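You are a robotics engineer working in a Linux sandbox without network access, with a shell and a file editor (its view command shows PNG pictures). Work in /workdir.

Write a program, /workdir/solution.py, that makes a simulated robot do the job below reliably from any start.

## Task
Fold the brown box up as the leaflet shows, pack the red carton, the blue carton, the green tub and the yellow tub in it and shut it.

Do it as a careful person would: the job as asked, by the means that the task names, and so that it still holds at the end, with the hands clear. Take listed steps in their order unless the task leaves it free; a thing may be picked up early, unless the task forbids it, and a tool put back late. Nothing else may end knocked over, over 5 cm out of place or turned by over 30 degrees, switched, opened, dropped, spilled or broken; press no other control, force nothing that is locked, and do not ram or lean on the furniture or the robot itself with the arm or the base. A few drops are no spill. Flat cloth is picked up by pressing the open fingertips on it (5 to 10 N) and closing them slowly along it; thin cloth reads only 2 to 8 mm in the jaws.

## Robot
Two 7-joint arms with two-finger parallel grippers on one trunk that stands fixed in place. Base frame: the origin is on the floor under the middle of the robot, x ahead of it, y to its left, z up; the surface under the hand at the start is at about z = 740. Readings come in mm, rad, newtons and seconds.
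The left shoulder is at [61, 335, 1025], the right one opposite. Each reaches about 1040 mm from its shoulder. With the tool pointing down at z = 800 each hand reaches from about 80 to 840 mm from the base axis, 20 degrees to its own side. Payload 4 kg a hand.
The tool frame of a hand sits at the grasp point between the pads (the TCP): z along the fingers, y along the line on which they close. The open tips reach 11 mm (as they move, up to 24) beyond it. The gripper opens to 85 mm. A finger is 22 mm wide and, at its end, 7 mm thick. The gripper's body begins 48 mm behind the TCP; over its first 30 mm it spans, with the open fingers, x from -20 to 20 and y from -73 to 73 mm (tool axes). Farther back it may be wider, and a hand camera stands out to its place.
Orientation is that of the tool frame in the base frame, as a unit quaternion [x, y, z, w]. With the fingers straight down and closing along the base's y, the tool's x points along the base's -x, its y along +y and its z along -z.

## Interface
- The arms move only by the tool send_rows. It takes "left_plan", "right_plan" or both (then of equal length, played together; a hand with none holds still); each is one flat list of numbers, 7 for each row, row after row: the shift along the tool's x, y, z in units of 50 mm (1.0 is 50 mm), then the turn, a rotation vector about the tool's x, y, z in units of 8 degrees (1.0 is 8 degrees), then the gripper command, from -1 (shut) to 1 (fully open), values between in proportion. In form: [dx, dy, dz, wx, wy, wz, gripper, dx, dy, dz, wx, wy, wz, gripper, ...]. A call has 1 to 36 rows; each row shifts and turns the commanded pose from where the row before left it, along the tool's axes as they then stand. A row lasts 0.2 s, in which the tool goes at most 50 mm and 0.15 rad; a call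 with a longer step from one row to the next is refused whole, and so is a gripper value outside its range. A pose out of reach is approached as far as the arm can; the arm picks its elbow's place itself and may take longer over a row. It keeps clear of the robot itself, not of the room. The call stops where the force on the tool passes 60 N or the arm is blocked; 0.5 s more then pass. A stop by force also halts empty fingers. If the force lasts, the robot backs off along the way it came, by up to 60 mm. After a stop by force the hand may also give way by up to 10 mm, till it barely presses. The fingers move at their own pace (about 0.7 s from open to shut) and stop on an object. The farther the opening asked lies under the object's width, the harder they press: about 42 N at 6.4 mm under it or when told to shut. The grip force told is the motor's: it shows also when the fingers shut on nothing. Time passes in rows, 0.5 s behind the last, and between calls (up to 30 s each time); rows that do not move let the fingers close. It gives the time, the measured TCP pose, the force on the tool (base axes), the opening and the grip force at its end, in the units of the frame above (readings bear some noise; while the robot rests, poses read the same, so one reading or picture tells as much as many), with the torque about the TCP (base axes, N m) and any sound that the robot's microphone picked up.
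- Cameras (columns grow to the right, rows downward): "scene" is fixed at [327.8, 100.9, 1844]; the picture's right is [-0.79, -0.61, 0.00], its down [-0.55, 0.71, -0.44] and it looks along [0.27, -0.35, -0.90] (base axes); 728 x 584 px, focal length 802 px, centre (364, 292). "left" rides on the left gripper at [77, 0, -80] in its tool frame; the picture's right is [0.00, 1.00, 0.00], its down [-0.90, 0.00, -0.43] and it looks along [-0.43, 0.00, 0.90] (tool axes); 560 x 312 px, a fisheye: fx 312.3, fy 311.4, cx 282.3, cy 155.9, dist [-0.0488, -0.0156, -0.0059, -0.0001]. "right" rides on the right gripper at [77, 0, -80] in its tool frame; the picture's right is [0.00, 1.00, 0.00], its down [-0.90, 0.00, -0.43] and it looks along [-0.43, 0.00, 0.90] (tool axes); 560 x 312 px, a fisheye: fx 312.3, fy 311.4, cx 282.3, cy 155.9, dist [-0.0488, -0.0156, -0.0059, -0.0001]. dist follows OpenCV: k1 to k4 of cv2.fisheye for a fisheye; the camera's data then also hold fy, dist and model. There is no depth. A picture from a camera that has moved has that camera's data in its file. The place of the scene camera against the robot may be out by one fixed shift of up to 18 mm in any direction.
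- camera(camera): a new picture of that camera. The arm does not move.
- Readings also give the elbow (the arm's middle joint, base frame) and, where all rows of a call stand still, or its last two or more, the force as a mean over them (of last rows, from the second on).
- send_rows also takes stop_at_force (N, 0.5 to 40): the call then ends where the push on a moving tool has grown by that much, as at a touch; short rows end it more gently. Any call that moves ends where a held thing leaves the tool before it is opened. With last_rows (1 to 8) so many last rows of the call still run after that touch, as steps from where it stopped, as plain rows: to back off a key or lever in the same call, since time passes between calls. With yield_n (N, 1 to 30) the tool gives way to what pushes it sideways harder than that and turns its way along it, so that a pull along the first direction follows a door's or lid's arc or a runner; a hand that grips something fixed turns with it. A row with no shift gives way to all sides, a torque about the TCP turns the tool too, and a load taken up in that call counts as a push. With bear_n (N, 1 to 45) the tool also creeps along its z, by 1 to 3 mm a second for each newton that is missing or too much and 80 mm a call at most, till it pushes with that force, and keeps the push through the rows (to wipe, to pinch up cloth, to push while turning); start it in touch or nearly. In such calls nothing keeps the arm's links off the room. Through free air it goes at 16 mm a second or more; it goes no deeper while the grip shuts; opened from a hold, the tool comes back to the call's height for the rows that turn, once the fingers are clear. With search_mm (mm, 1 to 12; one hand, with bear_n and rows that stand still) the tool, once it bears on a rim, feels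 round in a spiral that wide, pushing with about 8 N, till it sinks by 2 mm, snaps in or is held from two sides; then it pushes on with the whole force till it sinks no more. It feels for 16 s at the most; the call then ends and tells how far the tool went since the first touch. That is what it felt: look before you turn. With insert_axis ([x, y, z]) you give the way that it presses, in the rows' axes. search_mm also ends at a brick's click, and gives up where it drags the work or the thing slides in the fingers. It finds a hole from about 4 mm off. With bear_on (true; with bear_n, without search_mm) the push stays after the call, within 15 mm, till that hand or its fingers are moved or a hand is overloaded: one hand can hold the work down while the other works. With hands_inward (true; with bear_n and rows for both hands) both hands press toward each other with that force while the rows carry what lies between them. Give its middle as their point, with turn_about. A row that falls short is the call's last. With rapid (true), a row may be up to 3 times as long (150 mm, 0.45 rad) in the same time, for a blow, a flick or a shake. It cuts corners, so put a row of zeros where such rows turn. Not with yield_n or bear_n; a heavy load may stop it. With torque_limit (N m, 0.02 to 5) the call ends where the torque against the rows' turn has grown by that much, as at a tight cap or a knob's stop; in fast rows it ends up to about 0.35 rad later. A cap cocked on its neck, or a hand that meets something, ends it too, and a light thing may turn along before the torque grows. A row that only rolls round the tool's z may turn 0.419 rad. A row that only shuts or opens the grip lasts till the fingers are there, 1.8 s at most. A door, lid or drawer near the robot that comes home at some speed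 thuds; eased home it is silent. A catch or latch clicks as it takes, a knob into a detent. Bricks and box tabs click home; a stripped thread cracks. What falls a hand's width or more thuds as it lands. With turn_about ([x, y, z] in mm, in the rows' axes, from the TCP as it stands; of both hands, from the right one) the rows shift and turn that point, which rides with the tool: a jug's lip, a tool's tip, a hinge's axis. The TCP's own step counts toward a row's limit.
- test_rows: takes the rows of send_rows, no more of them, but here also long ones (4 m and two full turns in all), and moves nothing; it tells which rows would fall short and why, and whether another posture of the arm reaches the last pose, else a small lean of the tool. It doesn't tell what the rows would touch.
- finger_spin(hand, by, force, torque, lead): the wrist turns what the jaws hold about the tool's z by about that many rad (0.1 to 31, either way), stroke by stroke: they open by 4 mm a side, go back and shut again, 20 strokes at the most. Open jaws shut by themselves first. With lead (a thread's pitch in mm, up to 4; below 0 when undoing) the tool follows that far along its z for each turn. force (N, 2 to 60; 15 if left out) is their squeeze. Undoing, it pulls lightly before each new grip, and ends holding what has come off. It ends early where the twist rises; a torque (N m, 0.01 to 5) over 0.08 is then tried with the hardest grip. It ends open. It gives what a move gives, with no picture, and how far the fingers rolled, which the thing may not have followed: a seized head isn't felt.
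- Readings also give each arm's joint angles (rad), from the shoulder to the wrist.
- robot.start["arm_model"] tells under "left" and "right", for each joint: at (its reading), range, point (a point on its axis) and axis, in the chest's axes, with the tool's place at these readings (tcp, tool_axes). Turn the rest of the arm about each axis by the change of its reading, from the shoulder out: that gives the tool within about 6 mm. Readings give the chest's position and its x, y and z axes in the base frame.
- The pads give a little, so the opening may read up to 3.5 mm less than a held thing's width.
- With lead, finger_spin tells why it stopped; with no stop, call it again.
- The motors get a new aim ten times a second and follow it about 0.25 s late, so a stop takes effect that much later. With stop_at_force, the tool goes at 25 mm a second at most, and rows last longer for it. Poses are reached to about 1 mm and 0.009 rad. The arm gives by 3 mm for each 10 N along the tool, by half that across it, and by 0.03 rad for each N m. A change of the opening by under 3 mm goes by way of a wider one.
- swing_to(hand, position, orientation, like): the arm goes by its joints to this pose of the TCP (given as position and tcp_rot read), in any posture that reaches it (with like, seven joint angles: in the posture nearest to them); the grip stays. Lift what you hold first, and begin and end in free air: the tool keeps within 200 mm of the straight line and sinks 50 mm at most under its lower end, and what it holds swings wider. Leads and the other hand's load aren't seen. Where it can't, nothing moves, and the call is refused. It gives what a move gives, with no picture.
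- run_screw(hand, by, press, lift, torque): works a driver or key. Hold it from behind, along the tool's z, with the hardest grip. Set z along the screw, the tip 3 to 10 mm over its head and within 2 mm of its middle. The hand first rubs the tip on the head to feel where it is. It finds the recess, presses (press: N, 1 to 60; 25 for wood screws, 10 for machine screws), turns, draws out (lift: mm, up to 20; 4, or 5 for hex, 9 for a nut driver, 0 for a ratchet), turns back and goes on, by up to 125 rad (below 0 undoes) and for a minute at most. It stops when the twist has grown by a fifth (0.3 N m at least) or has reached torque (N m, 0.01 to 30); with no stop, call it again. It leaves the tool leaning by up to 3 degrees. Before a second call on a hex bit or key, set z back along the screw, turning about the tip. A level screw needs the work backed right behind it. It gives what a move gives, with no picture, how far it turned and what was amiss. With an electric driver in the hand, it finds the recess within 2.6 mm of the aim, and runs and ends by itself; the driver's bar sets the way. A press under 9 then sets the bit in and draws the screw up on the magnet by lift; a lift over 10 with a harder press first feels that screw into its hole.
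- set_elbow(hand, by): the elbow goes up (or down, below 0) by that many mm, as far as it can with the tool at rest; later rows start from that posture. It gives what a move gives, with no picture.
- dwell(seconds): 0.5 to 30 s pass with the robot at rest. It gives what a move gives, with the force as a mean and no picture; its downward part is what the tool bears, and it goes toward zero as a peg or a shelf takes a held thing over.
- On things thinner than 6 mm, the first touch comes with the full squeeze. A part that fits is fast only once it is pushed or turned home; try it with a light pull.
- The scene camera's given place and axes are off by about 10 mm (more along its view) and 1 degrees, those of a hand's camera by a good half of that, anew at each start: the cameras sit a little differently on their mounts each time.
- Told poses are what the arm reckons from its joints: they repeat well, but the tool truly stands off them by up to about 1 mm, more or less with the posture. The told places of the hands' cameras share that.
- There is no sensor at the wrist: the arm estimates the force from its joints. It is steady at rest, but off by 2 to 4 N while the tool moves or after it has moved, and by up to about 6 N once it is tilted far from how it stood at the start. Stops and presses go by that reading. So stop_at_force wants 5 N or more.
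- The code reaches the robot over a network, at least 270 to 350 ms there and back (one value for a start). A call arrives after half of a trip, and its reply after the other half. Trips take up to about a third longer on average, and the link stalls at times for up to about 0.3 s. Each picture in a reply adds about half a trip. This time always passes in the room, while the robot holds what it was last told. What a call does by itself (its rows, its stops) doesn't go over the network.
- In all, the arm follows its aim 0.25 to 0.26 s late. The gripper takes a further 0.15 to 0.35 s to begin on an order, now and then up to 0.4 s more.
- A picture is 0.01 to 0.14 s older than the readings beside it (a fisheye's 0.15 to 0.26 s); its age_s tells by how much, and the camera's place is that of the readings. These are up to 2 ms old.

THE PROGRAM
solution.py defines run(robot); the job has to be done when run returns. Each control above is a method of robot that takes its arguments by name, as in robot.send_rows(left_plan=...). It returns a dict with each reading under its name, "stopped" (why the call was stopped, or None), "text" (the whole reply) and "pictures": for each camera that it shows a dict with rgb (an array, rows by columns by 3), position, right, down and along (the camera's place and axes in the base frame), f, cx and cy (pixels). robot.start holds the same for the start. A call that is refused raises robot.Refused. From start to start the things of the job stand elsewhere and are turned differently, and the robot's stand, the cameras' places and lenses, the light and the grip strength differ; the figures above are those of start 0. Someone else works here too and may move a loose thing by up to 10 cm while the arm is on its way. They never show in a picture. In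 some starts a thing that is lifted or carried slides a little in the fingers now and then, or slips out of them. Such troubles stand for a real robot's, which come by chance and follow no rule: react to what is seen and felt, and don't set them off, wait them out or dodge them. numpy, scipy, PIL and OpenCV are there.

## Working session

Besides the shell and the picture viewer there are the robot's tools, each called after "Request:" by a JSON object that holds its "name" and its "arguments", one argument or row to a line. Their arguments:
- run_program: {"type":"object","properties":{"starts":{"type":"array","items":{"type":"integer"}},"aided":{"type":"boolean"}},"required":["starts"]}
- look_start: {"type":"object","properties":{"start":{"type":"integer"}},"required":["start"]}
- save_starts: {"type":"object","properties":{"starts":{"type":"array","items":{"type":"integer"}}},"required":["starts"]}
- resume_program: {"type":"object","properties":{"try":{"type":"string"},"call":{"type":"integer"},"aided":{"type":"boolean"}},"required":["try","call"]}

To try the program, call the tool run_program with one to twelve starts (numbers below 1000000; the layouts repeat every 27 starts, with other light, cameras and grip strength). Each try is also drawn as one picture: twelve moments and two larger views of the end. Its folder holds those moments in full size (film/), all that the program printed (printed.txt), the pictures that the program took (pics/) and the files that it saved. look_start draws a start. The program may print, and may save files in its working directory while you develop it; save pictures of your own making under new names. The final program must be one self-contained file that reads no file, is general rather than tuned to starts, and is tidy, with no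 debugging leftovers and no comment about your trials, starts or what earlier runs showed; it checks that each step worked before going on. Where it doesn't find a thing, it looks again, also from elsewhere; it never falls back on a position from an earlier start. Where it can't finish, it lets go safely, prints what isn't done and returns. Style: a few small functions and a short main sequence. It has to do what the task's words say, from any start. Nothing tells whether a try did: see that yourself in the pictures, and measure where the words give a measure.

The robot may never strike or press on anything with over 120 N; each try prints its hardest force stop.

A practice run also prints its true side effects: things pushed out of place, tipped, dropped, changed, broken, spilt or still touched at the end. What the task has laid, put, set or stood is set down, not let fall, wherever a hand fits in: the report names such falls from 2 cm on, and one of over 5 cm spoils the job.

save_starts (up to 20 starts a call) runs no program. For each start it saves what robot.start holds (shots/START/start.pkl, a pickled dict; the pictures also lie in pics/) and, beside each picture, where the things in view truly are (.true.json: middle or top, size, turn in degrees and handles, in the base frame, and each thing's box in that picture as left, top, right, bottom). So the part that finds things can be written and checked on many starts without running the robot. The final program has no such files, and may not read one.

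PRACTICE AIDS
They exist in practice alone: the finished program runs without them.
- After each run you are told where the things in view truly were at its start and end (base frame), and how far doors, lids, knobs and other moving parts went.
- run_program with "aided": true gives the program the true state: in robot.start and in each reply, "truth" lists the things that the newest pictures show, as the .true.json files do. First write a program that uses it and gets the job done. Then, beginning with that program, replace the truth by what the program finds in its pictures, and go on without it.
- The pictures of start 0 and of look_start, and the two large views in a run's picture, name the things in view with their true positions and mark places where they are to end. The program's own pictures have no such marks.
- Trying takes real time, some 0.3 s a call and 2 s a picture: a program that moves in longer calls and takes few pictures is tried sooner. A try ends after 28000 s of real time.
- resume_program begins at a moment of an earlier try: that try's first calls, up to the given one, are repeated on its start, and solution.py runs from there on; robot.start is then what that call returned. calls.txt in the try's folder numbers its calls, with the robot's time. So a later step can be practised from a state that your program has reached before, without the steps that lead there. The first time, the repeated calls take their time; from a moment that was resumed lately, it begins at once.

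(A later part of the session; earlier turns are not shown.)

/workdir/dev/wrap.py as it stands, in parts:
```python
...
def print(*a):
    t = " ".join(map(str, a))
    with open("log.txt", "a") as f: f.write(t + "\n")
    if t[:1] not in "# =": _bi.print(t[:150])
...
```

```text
start 228: the program ran to its end; ended at 748 s after 298 calls; force stops 0; side effects: none; picture: runs/071_start228/film.png
truly, at the start (base frame, mm): brown box middle [556.0, -214.0, 741.0], turned -114.0 degrees; red carton middle [847.0, -88.0, 756.0], turned 138.0 degrees; brown box inside top [558.0, -214.0, 743.0], turned -114.0 degrees; blue carton middle [693.0, -32.0, 756.0], turned 27.0 degrees; green tub middle [532.0, -511.0, 756.0], turned 101.0 degrees; yellow tub middle [810.0, -525.0, 756.0], turned -22.0 degrees; brown box right back ear middle [601.0, -365.0, 741.0], turned to 0.0 degrees (shut 90.0, open 0.0); brown box right side middle [507.0, -322.0, 741.0], turned to 0.0 degrees (shut 90.0, open 0.0); brown box right lid wing middle [699.0, -398.0, 741.0], turned to 0.0 degrees (shut 90.0, open 0.0); brown box right front ear middle [410.0, -278.0, 741.0], turned to -0.0 degrees (shut 90.0, open 0.0); brown box back wall middle [651.0, -257.0, 741.0], turned to -0.0 degrees (shut 90.0, open 0.0); brown box lid middle [741.0, -298.0, 741.0], turned to 0.0 degrees (shut 90.0, open 0.0); pivot pin middle [707.0, 462.0, 749.0], turned -90.0 degrees; ball knob middle [715.0, 392.0, 754.0], turned -90.0 degrees; brown box lid flap middle [827.0, -337.0, 741.0], turned to 0.0 degrees (shut 90.0, open 0.0); brown box front wall middle [461.0, -171.0, 741.0], turned to -0.0 degrees (shut 90.0, open 0.0)
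truly, at the end (base frame, mm): brown box middle [514.0, -155.0, 741.0], turned -91.0 degrees; brown box inside top [516.0, -155.0, 743.0], turned -91.0 degrees; blue carton middle [547.0, -197.0, 759.0], turned -91.0 degrees; green tub middle [485.0, -112.0, 759.0], turned 145.0 degrees; brown box right side middle [513.0, -251.0, 764.0], turned to 90.5 degrees (shut 90.0, open 0.0); brown box right lid wing middle [517.0, -244.0, 768.0], turned to 100.3 degrees (shut 90.0, open 0.0); ball knob middle [715.0, 392.0, 754.0], turned -90.0 degrees; brown box right back ear middle [592.0, -227.0, 764.0], turned to 89.4 degrees (shut 90.0, open 0.0); brown box left side middle [516.0, -58.0, 764.0], turned to 90.4 degrees (shut 90.0, open 0.0); brown box left lid wing middle [520.0, -66.0, 768.0], turned to 100.1 degrees (shut 90.0, open 0.0); brown box lid middle [521.0, -155.0, 785.0], turned to 93.6 degrees (shut 90.0, open 0.0); brown box wall top middle [436.0, -153.0, 786.0], turned to 91.5 degrees (shut 90.0, open 0.0); brown box left back ear middle [594.0, -85.0, 764.0], turned to 89.4 degrees (shut 90.0, open 0.0); brown box lid flap middle [444.0, -153.0, 766.0], turned to 86.0 degrees (shut 90.0, open 0.0); brown box inner wall middle [440.0, -153.0, 764.0], turned to 87.6 degrees (shut 90.0, open 0.0); brown box front wall middle [433.0, -153.0, 764.0], turned to 89.4 degrees (shut 90.0, open 0.0)
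truly, parts that move: brown box right back ear turns from 90 (shut) to 0 (open) degrees: 0 at the start, -78.8 to 155.2 on the way, 89.4 at the end; brown box right side turns from 90 (shut) to 0 (open) degrees: 0 at the start, 0 to 161.5 on the way, 90.5 at the end; brown box right lid wing turns from 90 (shut) to 0 (open) degrees: 0 at the start, 0 to 172 on the way, 100.3 at the end; brown box right front ear turns from 90 (shut) to 0 (open) degrees: -0 at the start, -78.9 to 152.5 on the way, 89.6 at the end; brown box back wall turns from 90 (shut) to 0 (open) degrees: -0 at the start, -0.2 to 90.5 on the way, 87.3 at the end; brown box lid turns from 90 (shut) to 0 (open) degrees: 0 at the start, -0.3 to 93.6 on the way, 93.6 at the end; brown box lid flap turns from 90 (shut) to 0 (open) degrees: 0 at the start, 0 to 111 on the way, 86 at the end; brown box front wall turns from 90 (shut) to 0 (open) degrees: -0 at the start, -0 to 90.6 on the way, 89.4 at the end
The box is folded, packed and shut.

start 230: the program ran to its end; ended at 795 s after 309 calls; force stops 0; side effects: none; picture: runs/071_start230/film.png
truly, at the start (base frame, mm): brown box middle [517.0, -297.0, 741.0], turned -95.0 degrees; red carton middle [646.0, -23.0, 756.0], turned -70.0 degrees; brown box inside top [519.0, -297.0, 743.0], turned -95.0 degrees; blue carton middle [487.0, -83.0, 756.0], turned -35.0 degrees; green tub middle [618.0, -613.0, 756.0], turned 146.0 degrees; yellow tub middle [399.0, -463.0, 756.0], turned -84.0 degrees; brown box right front ear middle [400.0, -406.0, 741.0], turned to -0.0 degrees (shut 90.0, open 0.0); brown box right side middle [506.0, -416.0, 741.0], turned to 0.0 degrees (shut 90.0, open 0.0); brown box inner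 wall middle [362.0, -283.0, 741.0], turned to 0.0 degrees (shut 90.0, open 0.0); brown box wall top middle [387.0, -285.0, 741.0], turned to -0.0 degrees (shut 90.0, open 0.0); brown box front wall middle [413.0, -288.0, 741.0], turned to -0.0 degrees (shut 90.0, open 0.0); brown box left front ear middle [421.0, -169.0, 741.0], turned to -0.0 degrees (shut 90.0, open 0.0); brown box right back ear middle [610.0, -424.0, 741.0], turned to 0.0 degrees (shut 90.0, open 0.0); brown box left side middle [527.0, -178.0, 741.0], turned to 0.0 degrees (shut 90.0, open 0.0); brown box back wall middle [621.0, -306.0, 741.0], turned to -0.0 degrees (shut 90.0, open 0.0); brown box left back ear middle [631.0, -188.0, 741.0], turned to 0.0 degrees (shut 90.0, open 0.0)
truly, at the end (base frame, mm): brown box middle [454.0, -151.0, 741.0], turned -90.0 degrees; brown box inside top [456.0, -151.0, 743.0], turned -90.0 degrees; brown box right side middle [454.0, -248.0, 764.0], turned to 90.5 degrees (shut 90.0, open 0.0); brown box right lid wing middle [459.0, -240.0, 767.0], turned to 100.6 degrees (shut 90.0, open 0.0); brown box right back ear middle [533.0, -223.0, 764.0], turned to 89.4 degrees (shut 90.0, open 0.0); brown box left side middle [455.0, -55.0, 764.0], turned to 90.5 degrees (shut 90.0, open 0.0); brown box left lid wing middle [460.0, -63.0, 767.0], turned to 100.3 degrees (shut 90.0, open 0.0); brown box left back ear middle [533.0, -81.0, 764.0], turned to 89.4 degrees (shut 90.0, open 0.0); brown box lid middle [462.0, -151.0, 784.0], turned to 94.3 degrees (shut 90.0, open 0.0); brown box wall top middle [376.0, -151.0, 786.0], turned to 93.5 degrees (shut 90.0, open 0.0); brown box back wall middle [537.0, -152.0, 764.0], turned to 87.4 degrees (shut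 90.0, open 0.0); brown box lid flap middle [384.0, -151.0, 764.0], turned to 85.3 degrees (shut 90.0, open 0.0); brown box inner wall middle [380.0, -151.0, 764.0], turned to 85.5 degrees (shut 90.0, open 0.0); brown box front wall middle [373.0, -151.0, 764.0], turned to 89.4 degrees (shut 90.0, open 0.0)
truly, parts that move: brown box right front ear turns from 90 (shut) to 0 (open) degrees: -0 at the start, -78.9 to 151.8 on the way, 89.6 at the end; brown box right side turns from 90 (shut) to 0 (open) degrees: 0 at the start, 0 to 161.6 on the way, 90.5 at the end; brown box inner wall turns from 90 (shut) to 0 (open) degrees: 0 at the start, 0 to 101.8 on the way, 85.5 at the end; brown box wall top turns from 90 (shut) to 0 (open) degrees: -0 at the start, -0 to 98.1 on the way, 93.5 at the end; brown box front wall turns from 90 (shut) to 0 (open) degrees: -0 at the start, -0 to 90.6 on the way, 89.4 at the end; brown box left front ear turns from 90 (shut) to 0 (open) degrees: -0 at the start, -78.8 to 152.1 on the way, 89.6 at the end; brown box right back ear turns from 90 (shut) to 0 (open) degrees: 0 at the start, -78.9 to 157.9 on the way, 89.4 at the end; brown box left side turns from 90 (shut) to 0 (open) degrees: 0 at the start, 0 to 161.5 on the way, 90.5 at the end
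pack yellow tub: the yellow tub is not square in the fingers
The box is folded, packed and shut.

start 232: the program ran to its end; ended at 742 s after 291 calls; force stops 0; side effects: none; picture: runs/071_start232/film.png
truly, at the start (base frame, mm): brown box middle [504.0, -218.0, 741.0], turned -118.0 degrees; red carton middle [410.0, -8.0, 756.0], turned -21.0 degrees; brown box inside top [505.0, -219.0, 743.0], turned -118.0 degrees; blue carton middle [522.0, 51.0, 756.0], turned 154.0 degrees; green tub middle [520.0, -545.0, 756.0], turned 139.0 degrees; yellow tub middle [380.0, -418.0, 756.0], turned 98.0 degrees; brown box left front ear middle [464.0, -64.0, 741.0], turned to -0.0 degrees (shut 90.0, open 0.0); brown box front wall middle [411.0, -170.0, 741.0], turned to -0.0 degrees (shut 90.0, open 0.0); brown box wall top middle [388.0, -158.0, 741.0], turned to -0.0 degrees (shut 90.0, open 0.0); brown box left side middle [559.0, -113.0, 741.0], turned to 0.0 degrees (shut 90.0, open 0.0); brown box inner wall middle [366.0, -147.0, 741.0], turned to 0.0 degrees (shut 90.0, open 0.0); brown box right back ear middle [541.0, -372.0, 741.0], turned to 0.0 degrees (shut 90.0, open 0.0); brown box right side middle [449.0, -324.0, 741.0], turned to 0.0 degrees (shut 90.0, open 0.0); brown box left back ear middle [651.0, -161.0, 741.0], turned to 0.0 degrees (shut 90.0, open 0.0); brown box right lid wing middle [636.0, -411.0, 741.0], turned to 0.0 degrees (shut 90.0, open 0.0); brown box right front ear middle [354.0, -275.0, 741.0], turned to -0.0 degrees (shut 90.0, open 0.0)
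truly, at the end (base frame, mm): brown box middle [464.0, -150.0, 741.0], turned -94.0 degrees; brown box inside top [466.0, -150.0, 743.0], turned -94.0 degrees; green tub middle [437.0, -107.0, 759.0], turned -180.0 degrees; yellow tub middle [430.0, -192.0, 759.0], turned 125.0 degrees; brown box right side middle [457.0, -246.0, 764.0], turned to 90.5 degrees (shut 90.0, open 0.0); brown box right lid wing middle [462.0, -239.0, 768.0], turned to 100.5 degrees (shut 90.0, open 0.0); brown box right back ear middle [537.0, -226.0, 764.0], turned to 89.4 degrees (shut 90.0, open 0.0); brown box left side middle [471.0, -54.0, 764.0], turned to 90.5 degrees (shut 90.0, open 0.0); brown box left lid wing middle [475.0, -61.0, 768.0], turned to 100.2 degrees (shut 90.0, open 0.0); brown box left back ear middle [547.0, -84.0, 764.0], turned to 89.4 degrees (shut 90.0, open 0.0); brown box lid middle [471.0, -150.0, 785.0], turned to 93.5 degrees (shut 90.0, open 0.0); brown box back wall middle [547.0, -155.0, 764.0], turned to 87.3 degrees (shut 90.0, open 0.0); brown box wall top middle [386.0, -144.0, 786.0], turned to 91.0 degrees (shut 90.0, open 0.0); brown box lid flap middle [394.0, -145.0, 766.0], turned to 86.1 degrees (shut 90.0, open 0.0); brown box inner wall middle [390.0, -144.0, 764.0], turned to 88.1 degrees (shut 90.0, open 0.0); brown box front wall middle [382.0, -144.0, 764.0], turned to 89.4 degrees (shut 90.0, open 0.0)
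truly, parts that move: brown box left front ear turns from 90 (shut) to 0 (open) degrees: -0 at the start, -78.9 to 153.5 on the way, 89.6 at the end; brown box front wall turns from 90 (shut) to 0 (open) degrees: -0 at the start, -0 to 90.6 on the way, 89.4 at the end; brown box wall top turns from 90 (shut) to 0 (open) degrees: -0 at the start, -0 to 98.3 on the way, 91 at the end; brown box left side turns from 90 (shut) to 0 (open) degrees: 0 at the start, 0 to 161.4 on the way, 90.5 at the end; brown box inner wall turns from 90 (shut) to 0 (open) degrees: 0 at the start, 0 to 108.6 on the way, 88.1 at the end; brown box right back ear turns from 90 (shut) to 0 (open) degrees: 0 at the start, -78.9 to 155.4 on the way, 89.4 at the end; brown box right side turns from 90 (shut) to 0 (open) degrees: 0 at the start, 0 to 161.7 on the way, 90.5 at the end; brown box left back ear turns from 90 (shut) to 0 (open) degrees: 0 at the start, -78.9 to 155.9 on the way, 89.4 at the end
The box is folded, packed and shut.

start 234: the program ran to its end; ended at 743 s after 291 calls; force stops 0; side effects: none; picture: runs/071_start234/film.png
truly, at the start (base frame, mm): brown box middle [582.0, -203.0, 741.0], turned -78.0 degrees; red carton middle [557.0, 5.0, 756.0], turned 148.0 degrees; brown box inside top [583.0, -202.0, 743.0], turned -78.0 degrees; blue carton middle [700.0, 15.0, 756.0], turned 113.0 degrees; green tub middle [552.0, -490.0, 756.0], turned 111.0 degrees; yellow tub middle [624.0, -403.0, 756.0], turned 28.0 degrees; brown box left front ear middle [452.0, -109.0, 741.0], turned to -0.0 degrees (shut 90.0, open 0.0); brown box right front ear middle [503.0, -342.0, 741.0], turned to -0.0 degrees (shut 90.0, open 0.0); brown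 box left side middle [556.0, -86.0, 741.0], turned to 0.0 degrees (shut 90.0, open 0.0); brown box inner wall middle [430.0, -236.0, 741.0], turned to 0.0 degrees (shut 90.0, open 0.0); brown box wall top middle [454.0, -231.0, 741.0], turned to -0.0 degrees (shut 90.0, open 0.0); brown box front wall middle [480.0, -225.0, 741.0], turned to -0.0 degrees (shut 90.0, open 0.0); brown box right side middle [607.0, -319.0, 741.0], turned to 0.0 degrees (shut 90.0, open 0.0); brown box left back ear middle [657.0, -64.0, 741.0], turned to 0.0 degrees (shut 90.0, open 0.0); brown box right back ear middle [708.0, -297.0, 741.0], turned to 0.0 degrees (shut 90.0, open 0.0)
truly, at the end (base frame, mm): brown box middle [516.0, -162.0, 741.0], turned -87.0 degrees; red carton middle [546.0, -121.0, 759.0], turned 93.0 degrees; brown box inside top [518.0, -162.0, 743.0], turned -87.0 degrees; blue carton middle [550.0, -200.0, 759.0], turned 93.0 degrees; brown box right side middle [521.0, -258.0, 764.0], turned to 90.1 degrees (shut 90.0, open 0.0); brown box right lid wing middle [525.0, -250.0, 768.0], turned to 100.4 degrees (shut 90.0, open 0.0); ball knob middle [715.0, 392.0, 754.0], turned -90.0 degrees; brown box right back ear middle [598.0, -229.0, 764.0], turned to 89.4 degrees (shut 90.0, open 0.0); brown box left side middle [512.0, -65.0, 764.0], turned to 90.1 degrees (shut 90.0, open 0.0); brown box left lid wing middle [516.0, -73.0, 768.0], turned to 100.2 degrees (shut 90.0, open 0.0); brown box wall top middle [438.0, -166.0, 786.0], turned to 91.8 degrees (shut 90.0, open 0.0); brown box lid middle [523.0, -161.0, 785.0], turned to 93.7 degrees (shut 90.0, open 0.0); brown box lid flap middle [446.0, -165.0, 766.0], turned to 85.9 degrees (shut 90.0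, open 0.0); brown box inner wall middle [442.0, -165.0, 764.0], turned to 87.3 degrees (shut 90.0, open 0.0); brown box front wall middle [435.0, -166.0, 764.0], turned to 89.4 degrees (shut 90.0, open 0.0); brown box left back ear middle [591.0, -87.0, 764.0], turned to 89.4 degrees (shut 90.0, open 0.0)
truly, parts that move: brown box left front ear turns from 90 (shut) to 0 (open) degrees: -0 at the start, -78.9 to 150.7 on the way, 89.6 at the end; brown box right front ear turns from 90 (shut) to 0 (open) degrees: -0 at the start, -78.9 to 150.2 on the way, 89.6 at the end; brown box left side turns from 90 (shut) to 0 (open) degrees: 0 at the start, 0 to 161.3 on the way, 90.1 at the end; brown box inner wall turns from 90 (shut) to 0 (open) degrees: 0 at the start, 0 to 108.3 on the way, 87.3 at the end; brown box wall top turns from 90 (shut) to 0 (open) degrees: -0 at the start, -0 to 97.8 on the way, 91.8 at the end; brown box front wall turns from 90 (shut) to 0 (open) degrees: -0 at the start, -0 to 90 on the way, 89.4 at the end; brown box right side turns from 90 (shut) to 0 (open) degrees: 0 at the start, 0 to 161.5 on the way, 90.1 at the end; brown box left back ear turns from 90 (shut) to 0 (open) degrees: 0 at the start, -78.9 to 155.6 on the way, 89.4 at the end
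The box is folded, packed and shut.

start 236: the program ran to its end; ended at 818 s after 314 calls; force stops 0; side effects: none; picture: runs/071_start236/film.png
truly, at the start (base frame, mm): brown box middle [595.0, -339.0, 741.0], turned 22.0 degrees; red carton middle [361.0, -88.0, 756.0], turned 77.0 degrees; brown box inside top [594.0, -337.0, 743.0], turned 22.0 degrees; blue carton middle [450.0, 30.0, 756.0], turned -13.0 degrees; green tub middle [413.0, -490.0, 756.0], turned -163.0 degrees; yellow tub middle [557.0, -616.0, 756.0], turned -27.0 degrees; brown box lid flap middle [486.0, -62.0, 741.0], turned to 0.0 degrees (shut 90.0, open 0.0); brown box left lid wing middle [418.0, -187.0, 741.0], turned to 0.0 degrees (shut 90.0, open 0.0); brown box lid middle [521.0, -150.0, 741.0], turned to 0.0 degrees (shut 90.0, open 0.0); brown box right lid wing middle [621.0, -107.0, 741.0], turned to 0.0 degrees (shut 90.0, open 0.0); brown box left back ear middle [446.0, -286.0, 741.0], turned to 0.0 degrees (shut 90.0, open 0.0); brown box left side middle [484.0, -382.0, 741.0], turned to 0.0 degrees (shut 90.0, open 0.0); brown box back wall middle [557.0, -242.0, 741.0], turned to -0.0 degrees (shut 90.0, open 0.0); brown box left front ear middle [524.0, -482.0, 741.0], turned to -0.0 degrees (shut 90.0, open 0.0)
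truly, at the end (base frame, mm): brown box middle [456.0, -154.0, 741.0], turned -88.0 degrees; brown box inside top [457.0, -154.0, 743.0], turned -88.0 degrees; blue carton middle [488.0, -195.0, 759.0], turned -88.0 degrees; green tub middle [422.0, -114.0, 759.0], turned -99.0 degrees; ball knob middle [615.0, 342.0, 754.0], turned -90.0 degrees; brown box right side middle [459.0, -251.0, 764.0], turned to 90.5 degrees (shut 90.0, open 0.0); brown box right lid wing middle [463.0, -243.0, 768.0], turned to 100.4 degrees (shut 90.0, open 0.0); brown box right back ear middle [537.0, -222.0, 764.0], turned to 89.4 degrees (shut 90.0, open 0.0); brown box left side middle [452.0, -58.0, 764.0], turned to 90.5 degrees (shut 90.0, open 0.0); brown box left lid wing middle [457.0, -65.0, 768.0], turned to 100.5 degrees (shut 90.0, open 0.0); brown box left back ear middle [532.0, -81.0, 764.0], turned to 89.4 degrees (shut 90.0, open 0.0); brown box lid middle [463.0, -154.0, 785.0], turned to 93.6 degrees (shut 90.0, open 0.0); brown box wall top middle [377.0, -157.0, 786.0], turned to 93.6 degrees (shut 90.0, open 0.0); brown box back wall middle [538.0, -151.0, 764.0], turned to 87.3 degrees (shut 90.0, open 0.0); brown box lid flap middle [386.0, -157.0, 766.0], turned to 86.0 degrees (shut 90.0, open 0.0); brown box inner wall middle [381.0, -157.0, 764.0], turned to 85.5 degrees (shut 90.0, open 0.0)
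truly, parts that move: brown box lid flap turns from 90 (shut) to 0 (open) degrees: 0 at the start, 0 to 109.7 on the way, 86 at the end; brown box left lid wing turns from 90 (shut) to 0 (open) degrees: 0 at the start, 0 to 172 on the way, 100.5 at the end; brown box lid turns from 90 (shut) to 0 (open) degrees: 0 at the start, -0.4 to 93.6 on the way, 93.6 at the end; brown box right lid wing turns from 90 (shut) to 0 (open) degrees: 0 at the start, 0 to 172 on the way, 100.4 at the end; brown box left back ear turns from 90 (shut) to 0 (open) degrees: 0 at the start, -78.9 to 154.6 on the way, 89.4 at the end; brown box left side turns from 90 (shut) to 0 (open) degrees: 0 at the start, 0 to 161.5 on the way, 90.5 at the end; brown box back wall turns from 90 (shut) to 0 (open) degrees: -0 at the start, -0.2 to 90.5 on the way, 87.3 at the end; brown box left front ear turns from 90 (shut) to 0 (open) degrees: -0 at the start, -78.9 to 152.3 on the way, 89.6 at the end
The box is folded, packed and shut.

start 238: the program ran to its end; ended at 810 s after 320 calls; force stops 0; side effects: none; picture: runs/071_start238/film.png
truly, at the start (base frame, mm): brown box middle [544.0, -258.0, 741.0], turned -77.0 degrees; red carton middle [777.0, -26.0, 756.0], turned 113.0 degrees; brown box inside top [545.0, -258.0, 743.0], turned -77.0 degrees; blue carton middle [526.0, -29.0, 756.0], turned 31.0 degrees; green tub middle [576.0, -537.0, 756.0], turned 77.0 degrees; yellow tub middle [778.0, -463.0, 756.0], turned -168.0 degrees; brown box right front ear middle [467.0, -398.0, 741.0], turned to -0.0 degrees (shut 90.0, open 0.0); brown box right side middle [571.0, -374.0, 741.0], turned to 0.0 degrees (shut 90.0, open 0.0); brown box left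 front ear middle [412.0, -166.0, 741.0], turned to -0.0 degrees (shut 90.0, open 0.0); brown box left side middle [516.0, -142.0, 741.0], turned to 0.0 degrees (shut 90.0, open 0.0); brown box right back ear middle [672.0, -350.0, 741.0], turned to 0.0 degrees (shut 90.0, open 0.0); brown box wall top middle [417.0, -288.0, 741.0], turned to -0.0 degrees (shut 90.0, open 0.0); brown box front wall middle [442.0, -282.0, 741.0], turned to -0.0 degrees (shut 90.0, open 0.0); brown box inner wall middle [392.0, -293.0, 741.0], turned to -0.0 degrees (shut 90.0, open 0.0); brown box left back ear middle [617.0, -119.0, 741.0], turned to 0.0 degrees (shut 90.0, open 0.0)
truly, at the end (base frame, mm): brown box middle [504.0, -165.0, 741.0], turned -91.0 degrees; brown box inside top [506.0, -165.0, 743.0], turned -91.0 degrees; blue carton middle [535.0, -204.0, 759.0], turned -90.0 degrees; brown box right side middle [503.0, -262.0, 764.0], turned to 90.0 degrees (shut 90.0, open 0.0); brown box right lid wing middle [507.0, -254.0, 768.0], turned to 100.2 degrees (shut 90.0, open 0.0); brown box right back ear middle [582.0, -237.0, 764.0], turned to 89.4 degrees (shut 90.0, open 0.0); brown box left side middle [505.0, -69.0, 764.0], turned to 90.0 degrees (shut 90.0, open 0.0); brown box left lid wing middle [509.0, -76.0, 768.0], turned to 100.1 degrees (shut 90.0, open 0.0); brown box lid middle [511.0, -165.0, 785.0], turned to 93.6 degrees (shut 90.0, open 0.0); brown box wall top middle [425.0, -164.0, 787.0], turned to 86.2 degrees (shut 90.0, open 0.0); brown box lid flap middle [434.0, -164.0, 766.0], turned to 86.0 degrees (shut 90.0, open 0.0); brown box inner wall middle [429.0, -164.0, 765.0], turned to 92.9 degrees (shut 90.0, open 0.0); brown box front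 wall middle [422.0, -164.0, 764.0], turned to 89.4 degrees (shut 90.0, open 0.0); brown box left back ear middle [583.0, -95.0, 764.0], turned to 89.4 degrees (shut 90.0, open 0.0); brown box back wall middle [587.0, -166.0, 764.0], turned to 87.3 degrees (shut 90.0, open 0.0)
truly, parts that move: brown box right front ear turns from 90 (shut) to 0 (open) degrees: -0 at the start, -78.9 to 150.2 on the way, 89.6 at the end; brown box right side turns from 90 (shut) to 0 (open) degrees: 0 at the start, 0 to 161.6 on the way, 90 at the end; brown box left front ear turns from 90 (shut) to 0 (open) degrees: -0 at the start, -78.8 to 150.2 on the way, 89.6 at the end; brown box left side turns from 90 (shut) to 0 (open) degrees: 0 at the start, 0 to 161.3 on the way, 90 at the end; brown box right back ear turns from 90 (shut) to 0 (open) degrees: 0 at the start, -78.9 to 154.5 on the way, 89.4 at the end; brown box wall top turns from 90 (shut) to 0 (open) degrees: -0 at the start, -0 to 97.6 on the way, 86.2 at the end; brown box front wall turns from 90 (shut) to 0 (open) degrees: -0 at the start, -0 to 90 on the way, 89.4 at the end; brown box inner wall turns from 90 (shut) to 0 (open) degrees: -0 at the start, -0 to 108.8 on the way, 92.9 at the end
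put_aside red carton: the red carton is not square in the fingers
The box is folded, packed and shut.
```

```bash
cd /workdir; ls runs/071_start216/pics | tail -12; ls runs/071_start216/film; ls runs/071_start216; cat dev/sheet.py
```

```text
318_right.json
318_right.png
321_right.json
321_right.png
330_right.json
330_right.png
332_right.json
332_right.png
349_right.json
349_right.png
353_right.json
353_right.png
00_0s.png
01_24s.png
02_66s.png
03_91s.png
04_121s.png
05_182s.png
06_229s.png
07_329s.png
08_415s.png
09_520s.png
10_715s.png
11_783s.png
calls.txt
film
film.png
pics
printed.txt
solution.py
"""sheet.py RUN_start call[:RUN] ... ; call = number of a camera call, or f<k> film frame"""
import sys,cv2,glob,numpy as np
def picfile(run,call):
    calls=[l.split() for l in open(f'{run}/calls.txt')]; cams=[int(c[0]) for c in calls if c[-1]=='camera']
    fs=[f for f in sorted(glob.glob(run+'/pics/*.png')) if not f.split('/')[-1].startswith('000')]
    cams=cams[len(cams)-len(fs):]; call=min(cams,key=lambda c:abs(c-call)); return fs[cams.index(call)],call
if __name__=='__main__':
  ims=[]; run=None
  for a in sys.argv[1:]:
    if '_' in a: run=f'/workdir/runs/{a}'; continue
    if a[0]=='f': f=sorted(glob.glob(run+'/film/*'))[int(a[1:])]; lab=f.split('/')[-1]
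    else: f,c=picfile(run,int(a)); lab=f'{run.split("/")[-1]} #{c}'
    im=cv2.imread(f); g=min(2.5,110/max(im.mean(),1)); im=np.clip(im*max(g,1),0,255).astype(np.uint8)
    if im.shape[1]!=560: im=cv2.resize(im,(560,im.shape[0]*560//im.shape[1]),interpolation=cv2.INTER_AREA)
    cv2.putText(im,lab,(5,18),0,0.6,(0,255,255),1); ims.append(im)
  n=3 if len(ims)>4 else 2
  rows=[]
  for i in range(0,len(ims),n):
    r=ims[i:i+n]; H=max(x.shape[0] for x in r)
    r=[np.pad(x,((0,H-x.shape[0]),(0,0),(0,0))) for x in r]; r+=[np.zeros_like(r[0])]*(n-len(r)); rows.append(np.hstack(r))
  cv2.imwrite('/workdir/v/a.png',np.vstack(rows))
```

View /workdir/runs/071_start216/film.png

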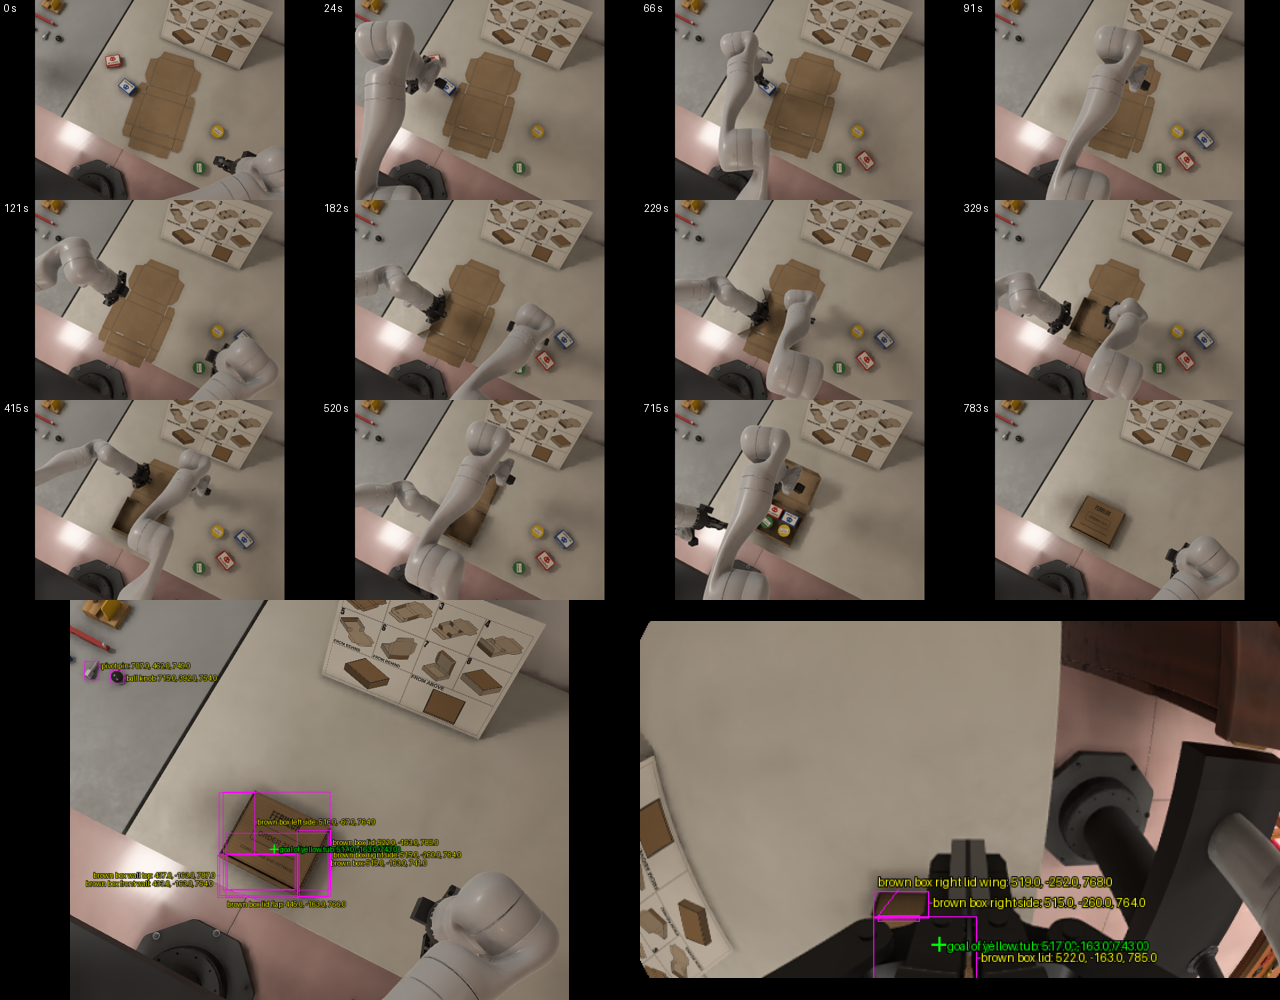

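```bash
cd /workdir; cat > dev/ends.py <<'E'
import sys,glob,cv2,numpy as np
ims=[]
for run in sorted(glob.glob(f'/workdir/runs/{sys.argv[1]}_start*')):
    fs=sorted(glob.glob(run+'/pics/*.png')); row=[]
    for f in (fs[-4],fs[-1]):
        im=cv2.imread(f)[:260,130:430]; g=min(2.5,110/max(im.mean(),1)); im=np.clip(im*max(g,1),0,255).astype(np.uint8); row.append(im)
    im=np.hstack(row); cv2.putText(im,run.split('_')[-1],(5,18),0,0.6,(0,255,255),1); ims.append(im)
ims+=[np.zeros_like(ims[0])]*(-len(ims)%3)
cv2.imwrite('/workdir/v/a.png',np.vstack([np.hstack(ims[i:i+3]) for i in range(0,len(ims),3)]))
E
python3 dev/ends.py 071
```

```text
(no output)
```

View /workdir/v/a.png

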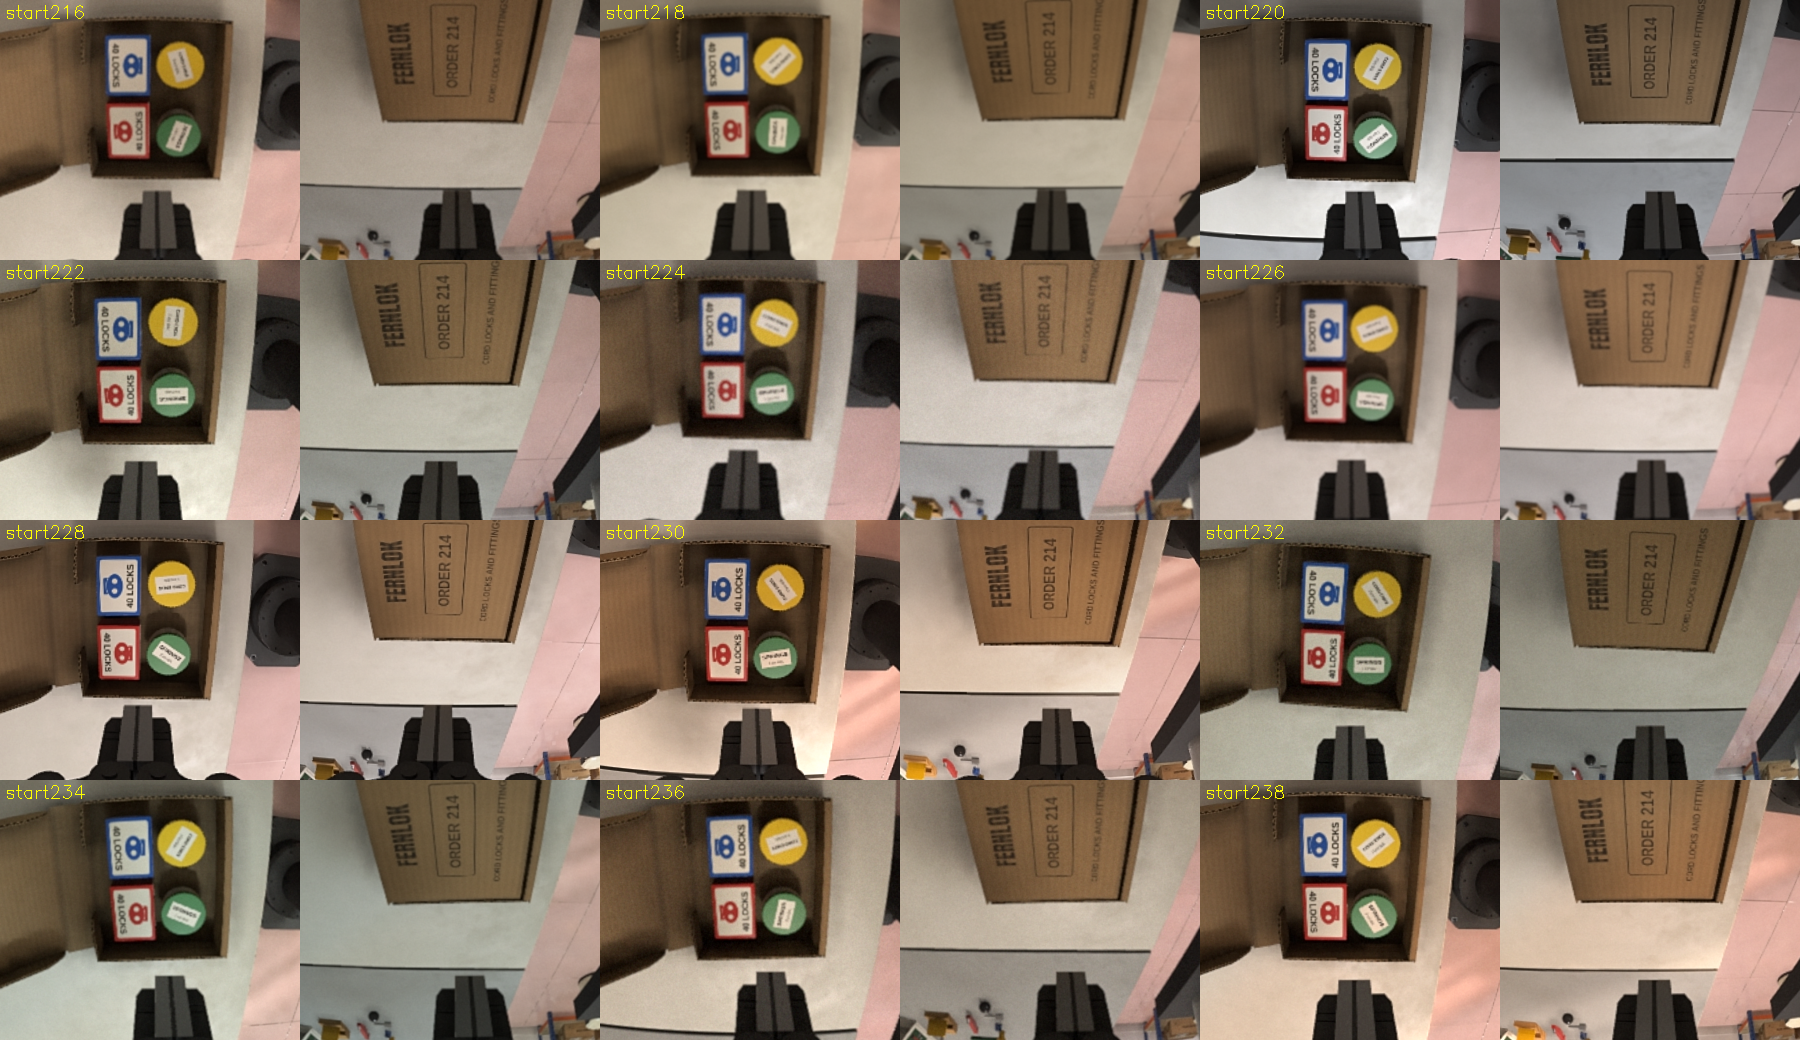

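```bash
cd /workdir; ls v | head -40; python3 - <<'E'
import cv2,glob,numpy as np
f=sorted(glob.glob('runs/071_start216/film/*'))[-1]
im=cv2.imread(f); print(im.shape)
E
ls runs/071_start216/pics | head -20
```

```text
a.png
all0.png
all1.png
all2.png
b.png
blank.png
blank_raw.png
s0.png
(400, 640, 3)
000_left.json
000_left.png
000_right.json
000_right.png
000_scene.json
000_scene.png
010_right.json
010_right.png
013_right.json
013_right.png
015_right.json
015_right.png
018_right.json
018_right.png
020_right.json
020_right.png
023_right.json
023_right.png
025_right.json
025_right.png
```

```bash
cd /workdir; python3 - <<'E'
import cv2,glob,numpy as np,json
best=None
f='runs/071_start216/pics/000_scene.png'
im=cv2.imread(f); print(im.shape)
im=cv2.resize(im[0:230,350:728],None,fx=4,fy=4,interpolation=cv2.INTER_CUBIC)
im=np.clip(im*1.6,0,255).astype(np.uint8)
cv2.imwrite('v/a.png',im)
E
ls shots | head -30
```

```text
(584, 728, 3)
0
1
10
11
12
13
14
15
16
17
18
19
2
20
21
22
23
24
25
26
3
4
5
6
7
8
9
```

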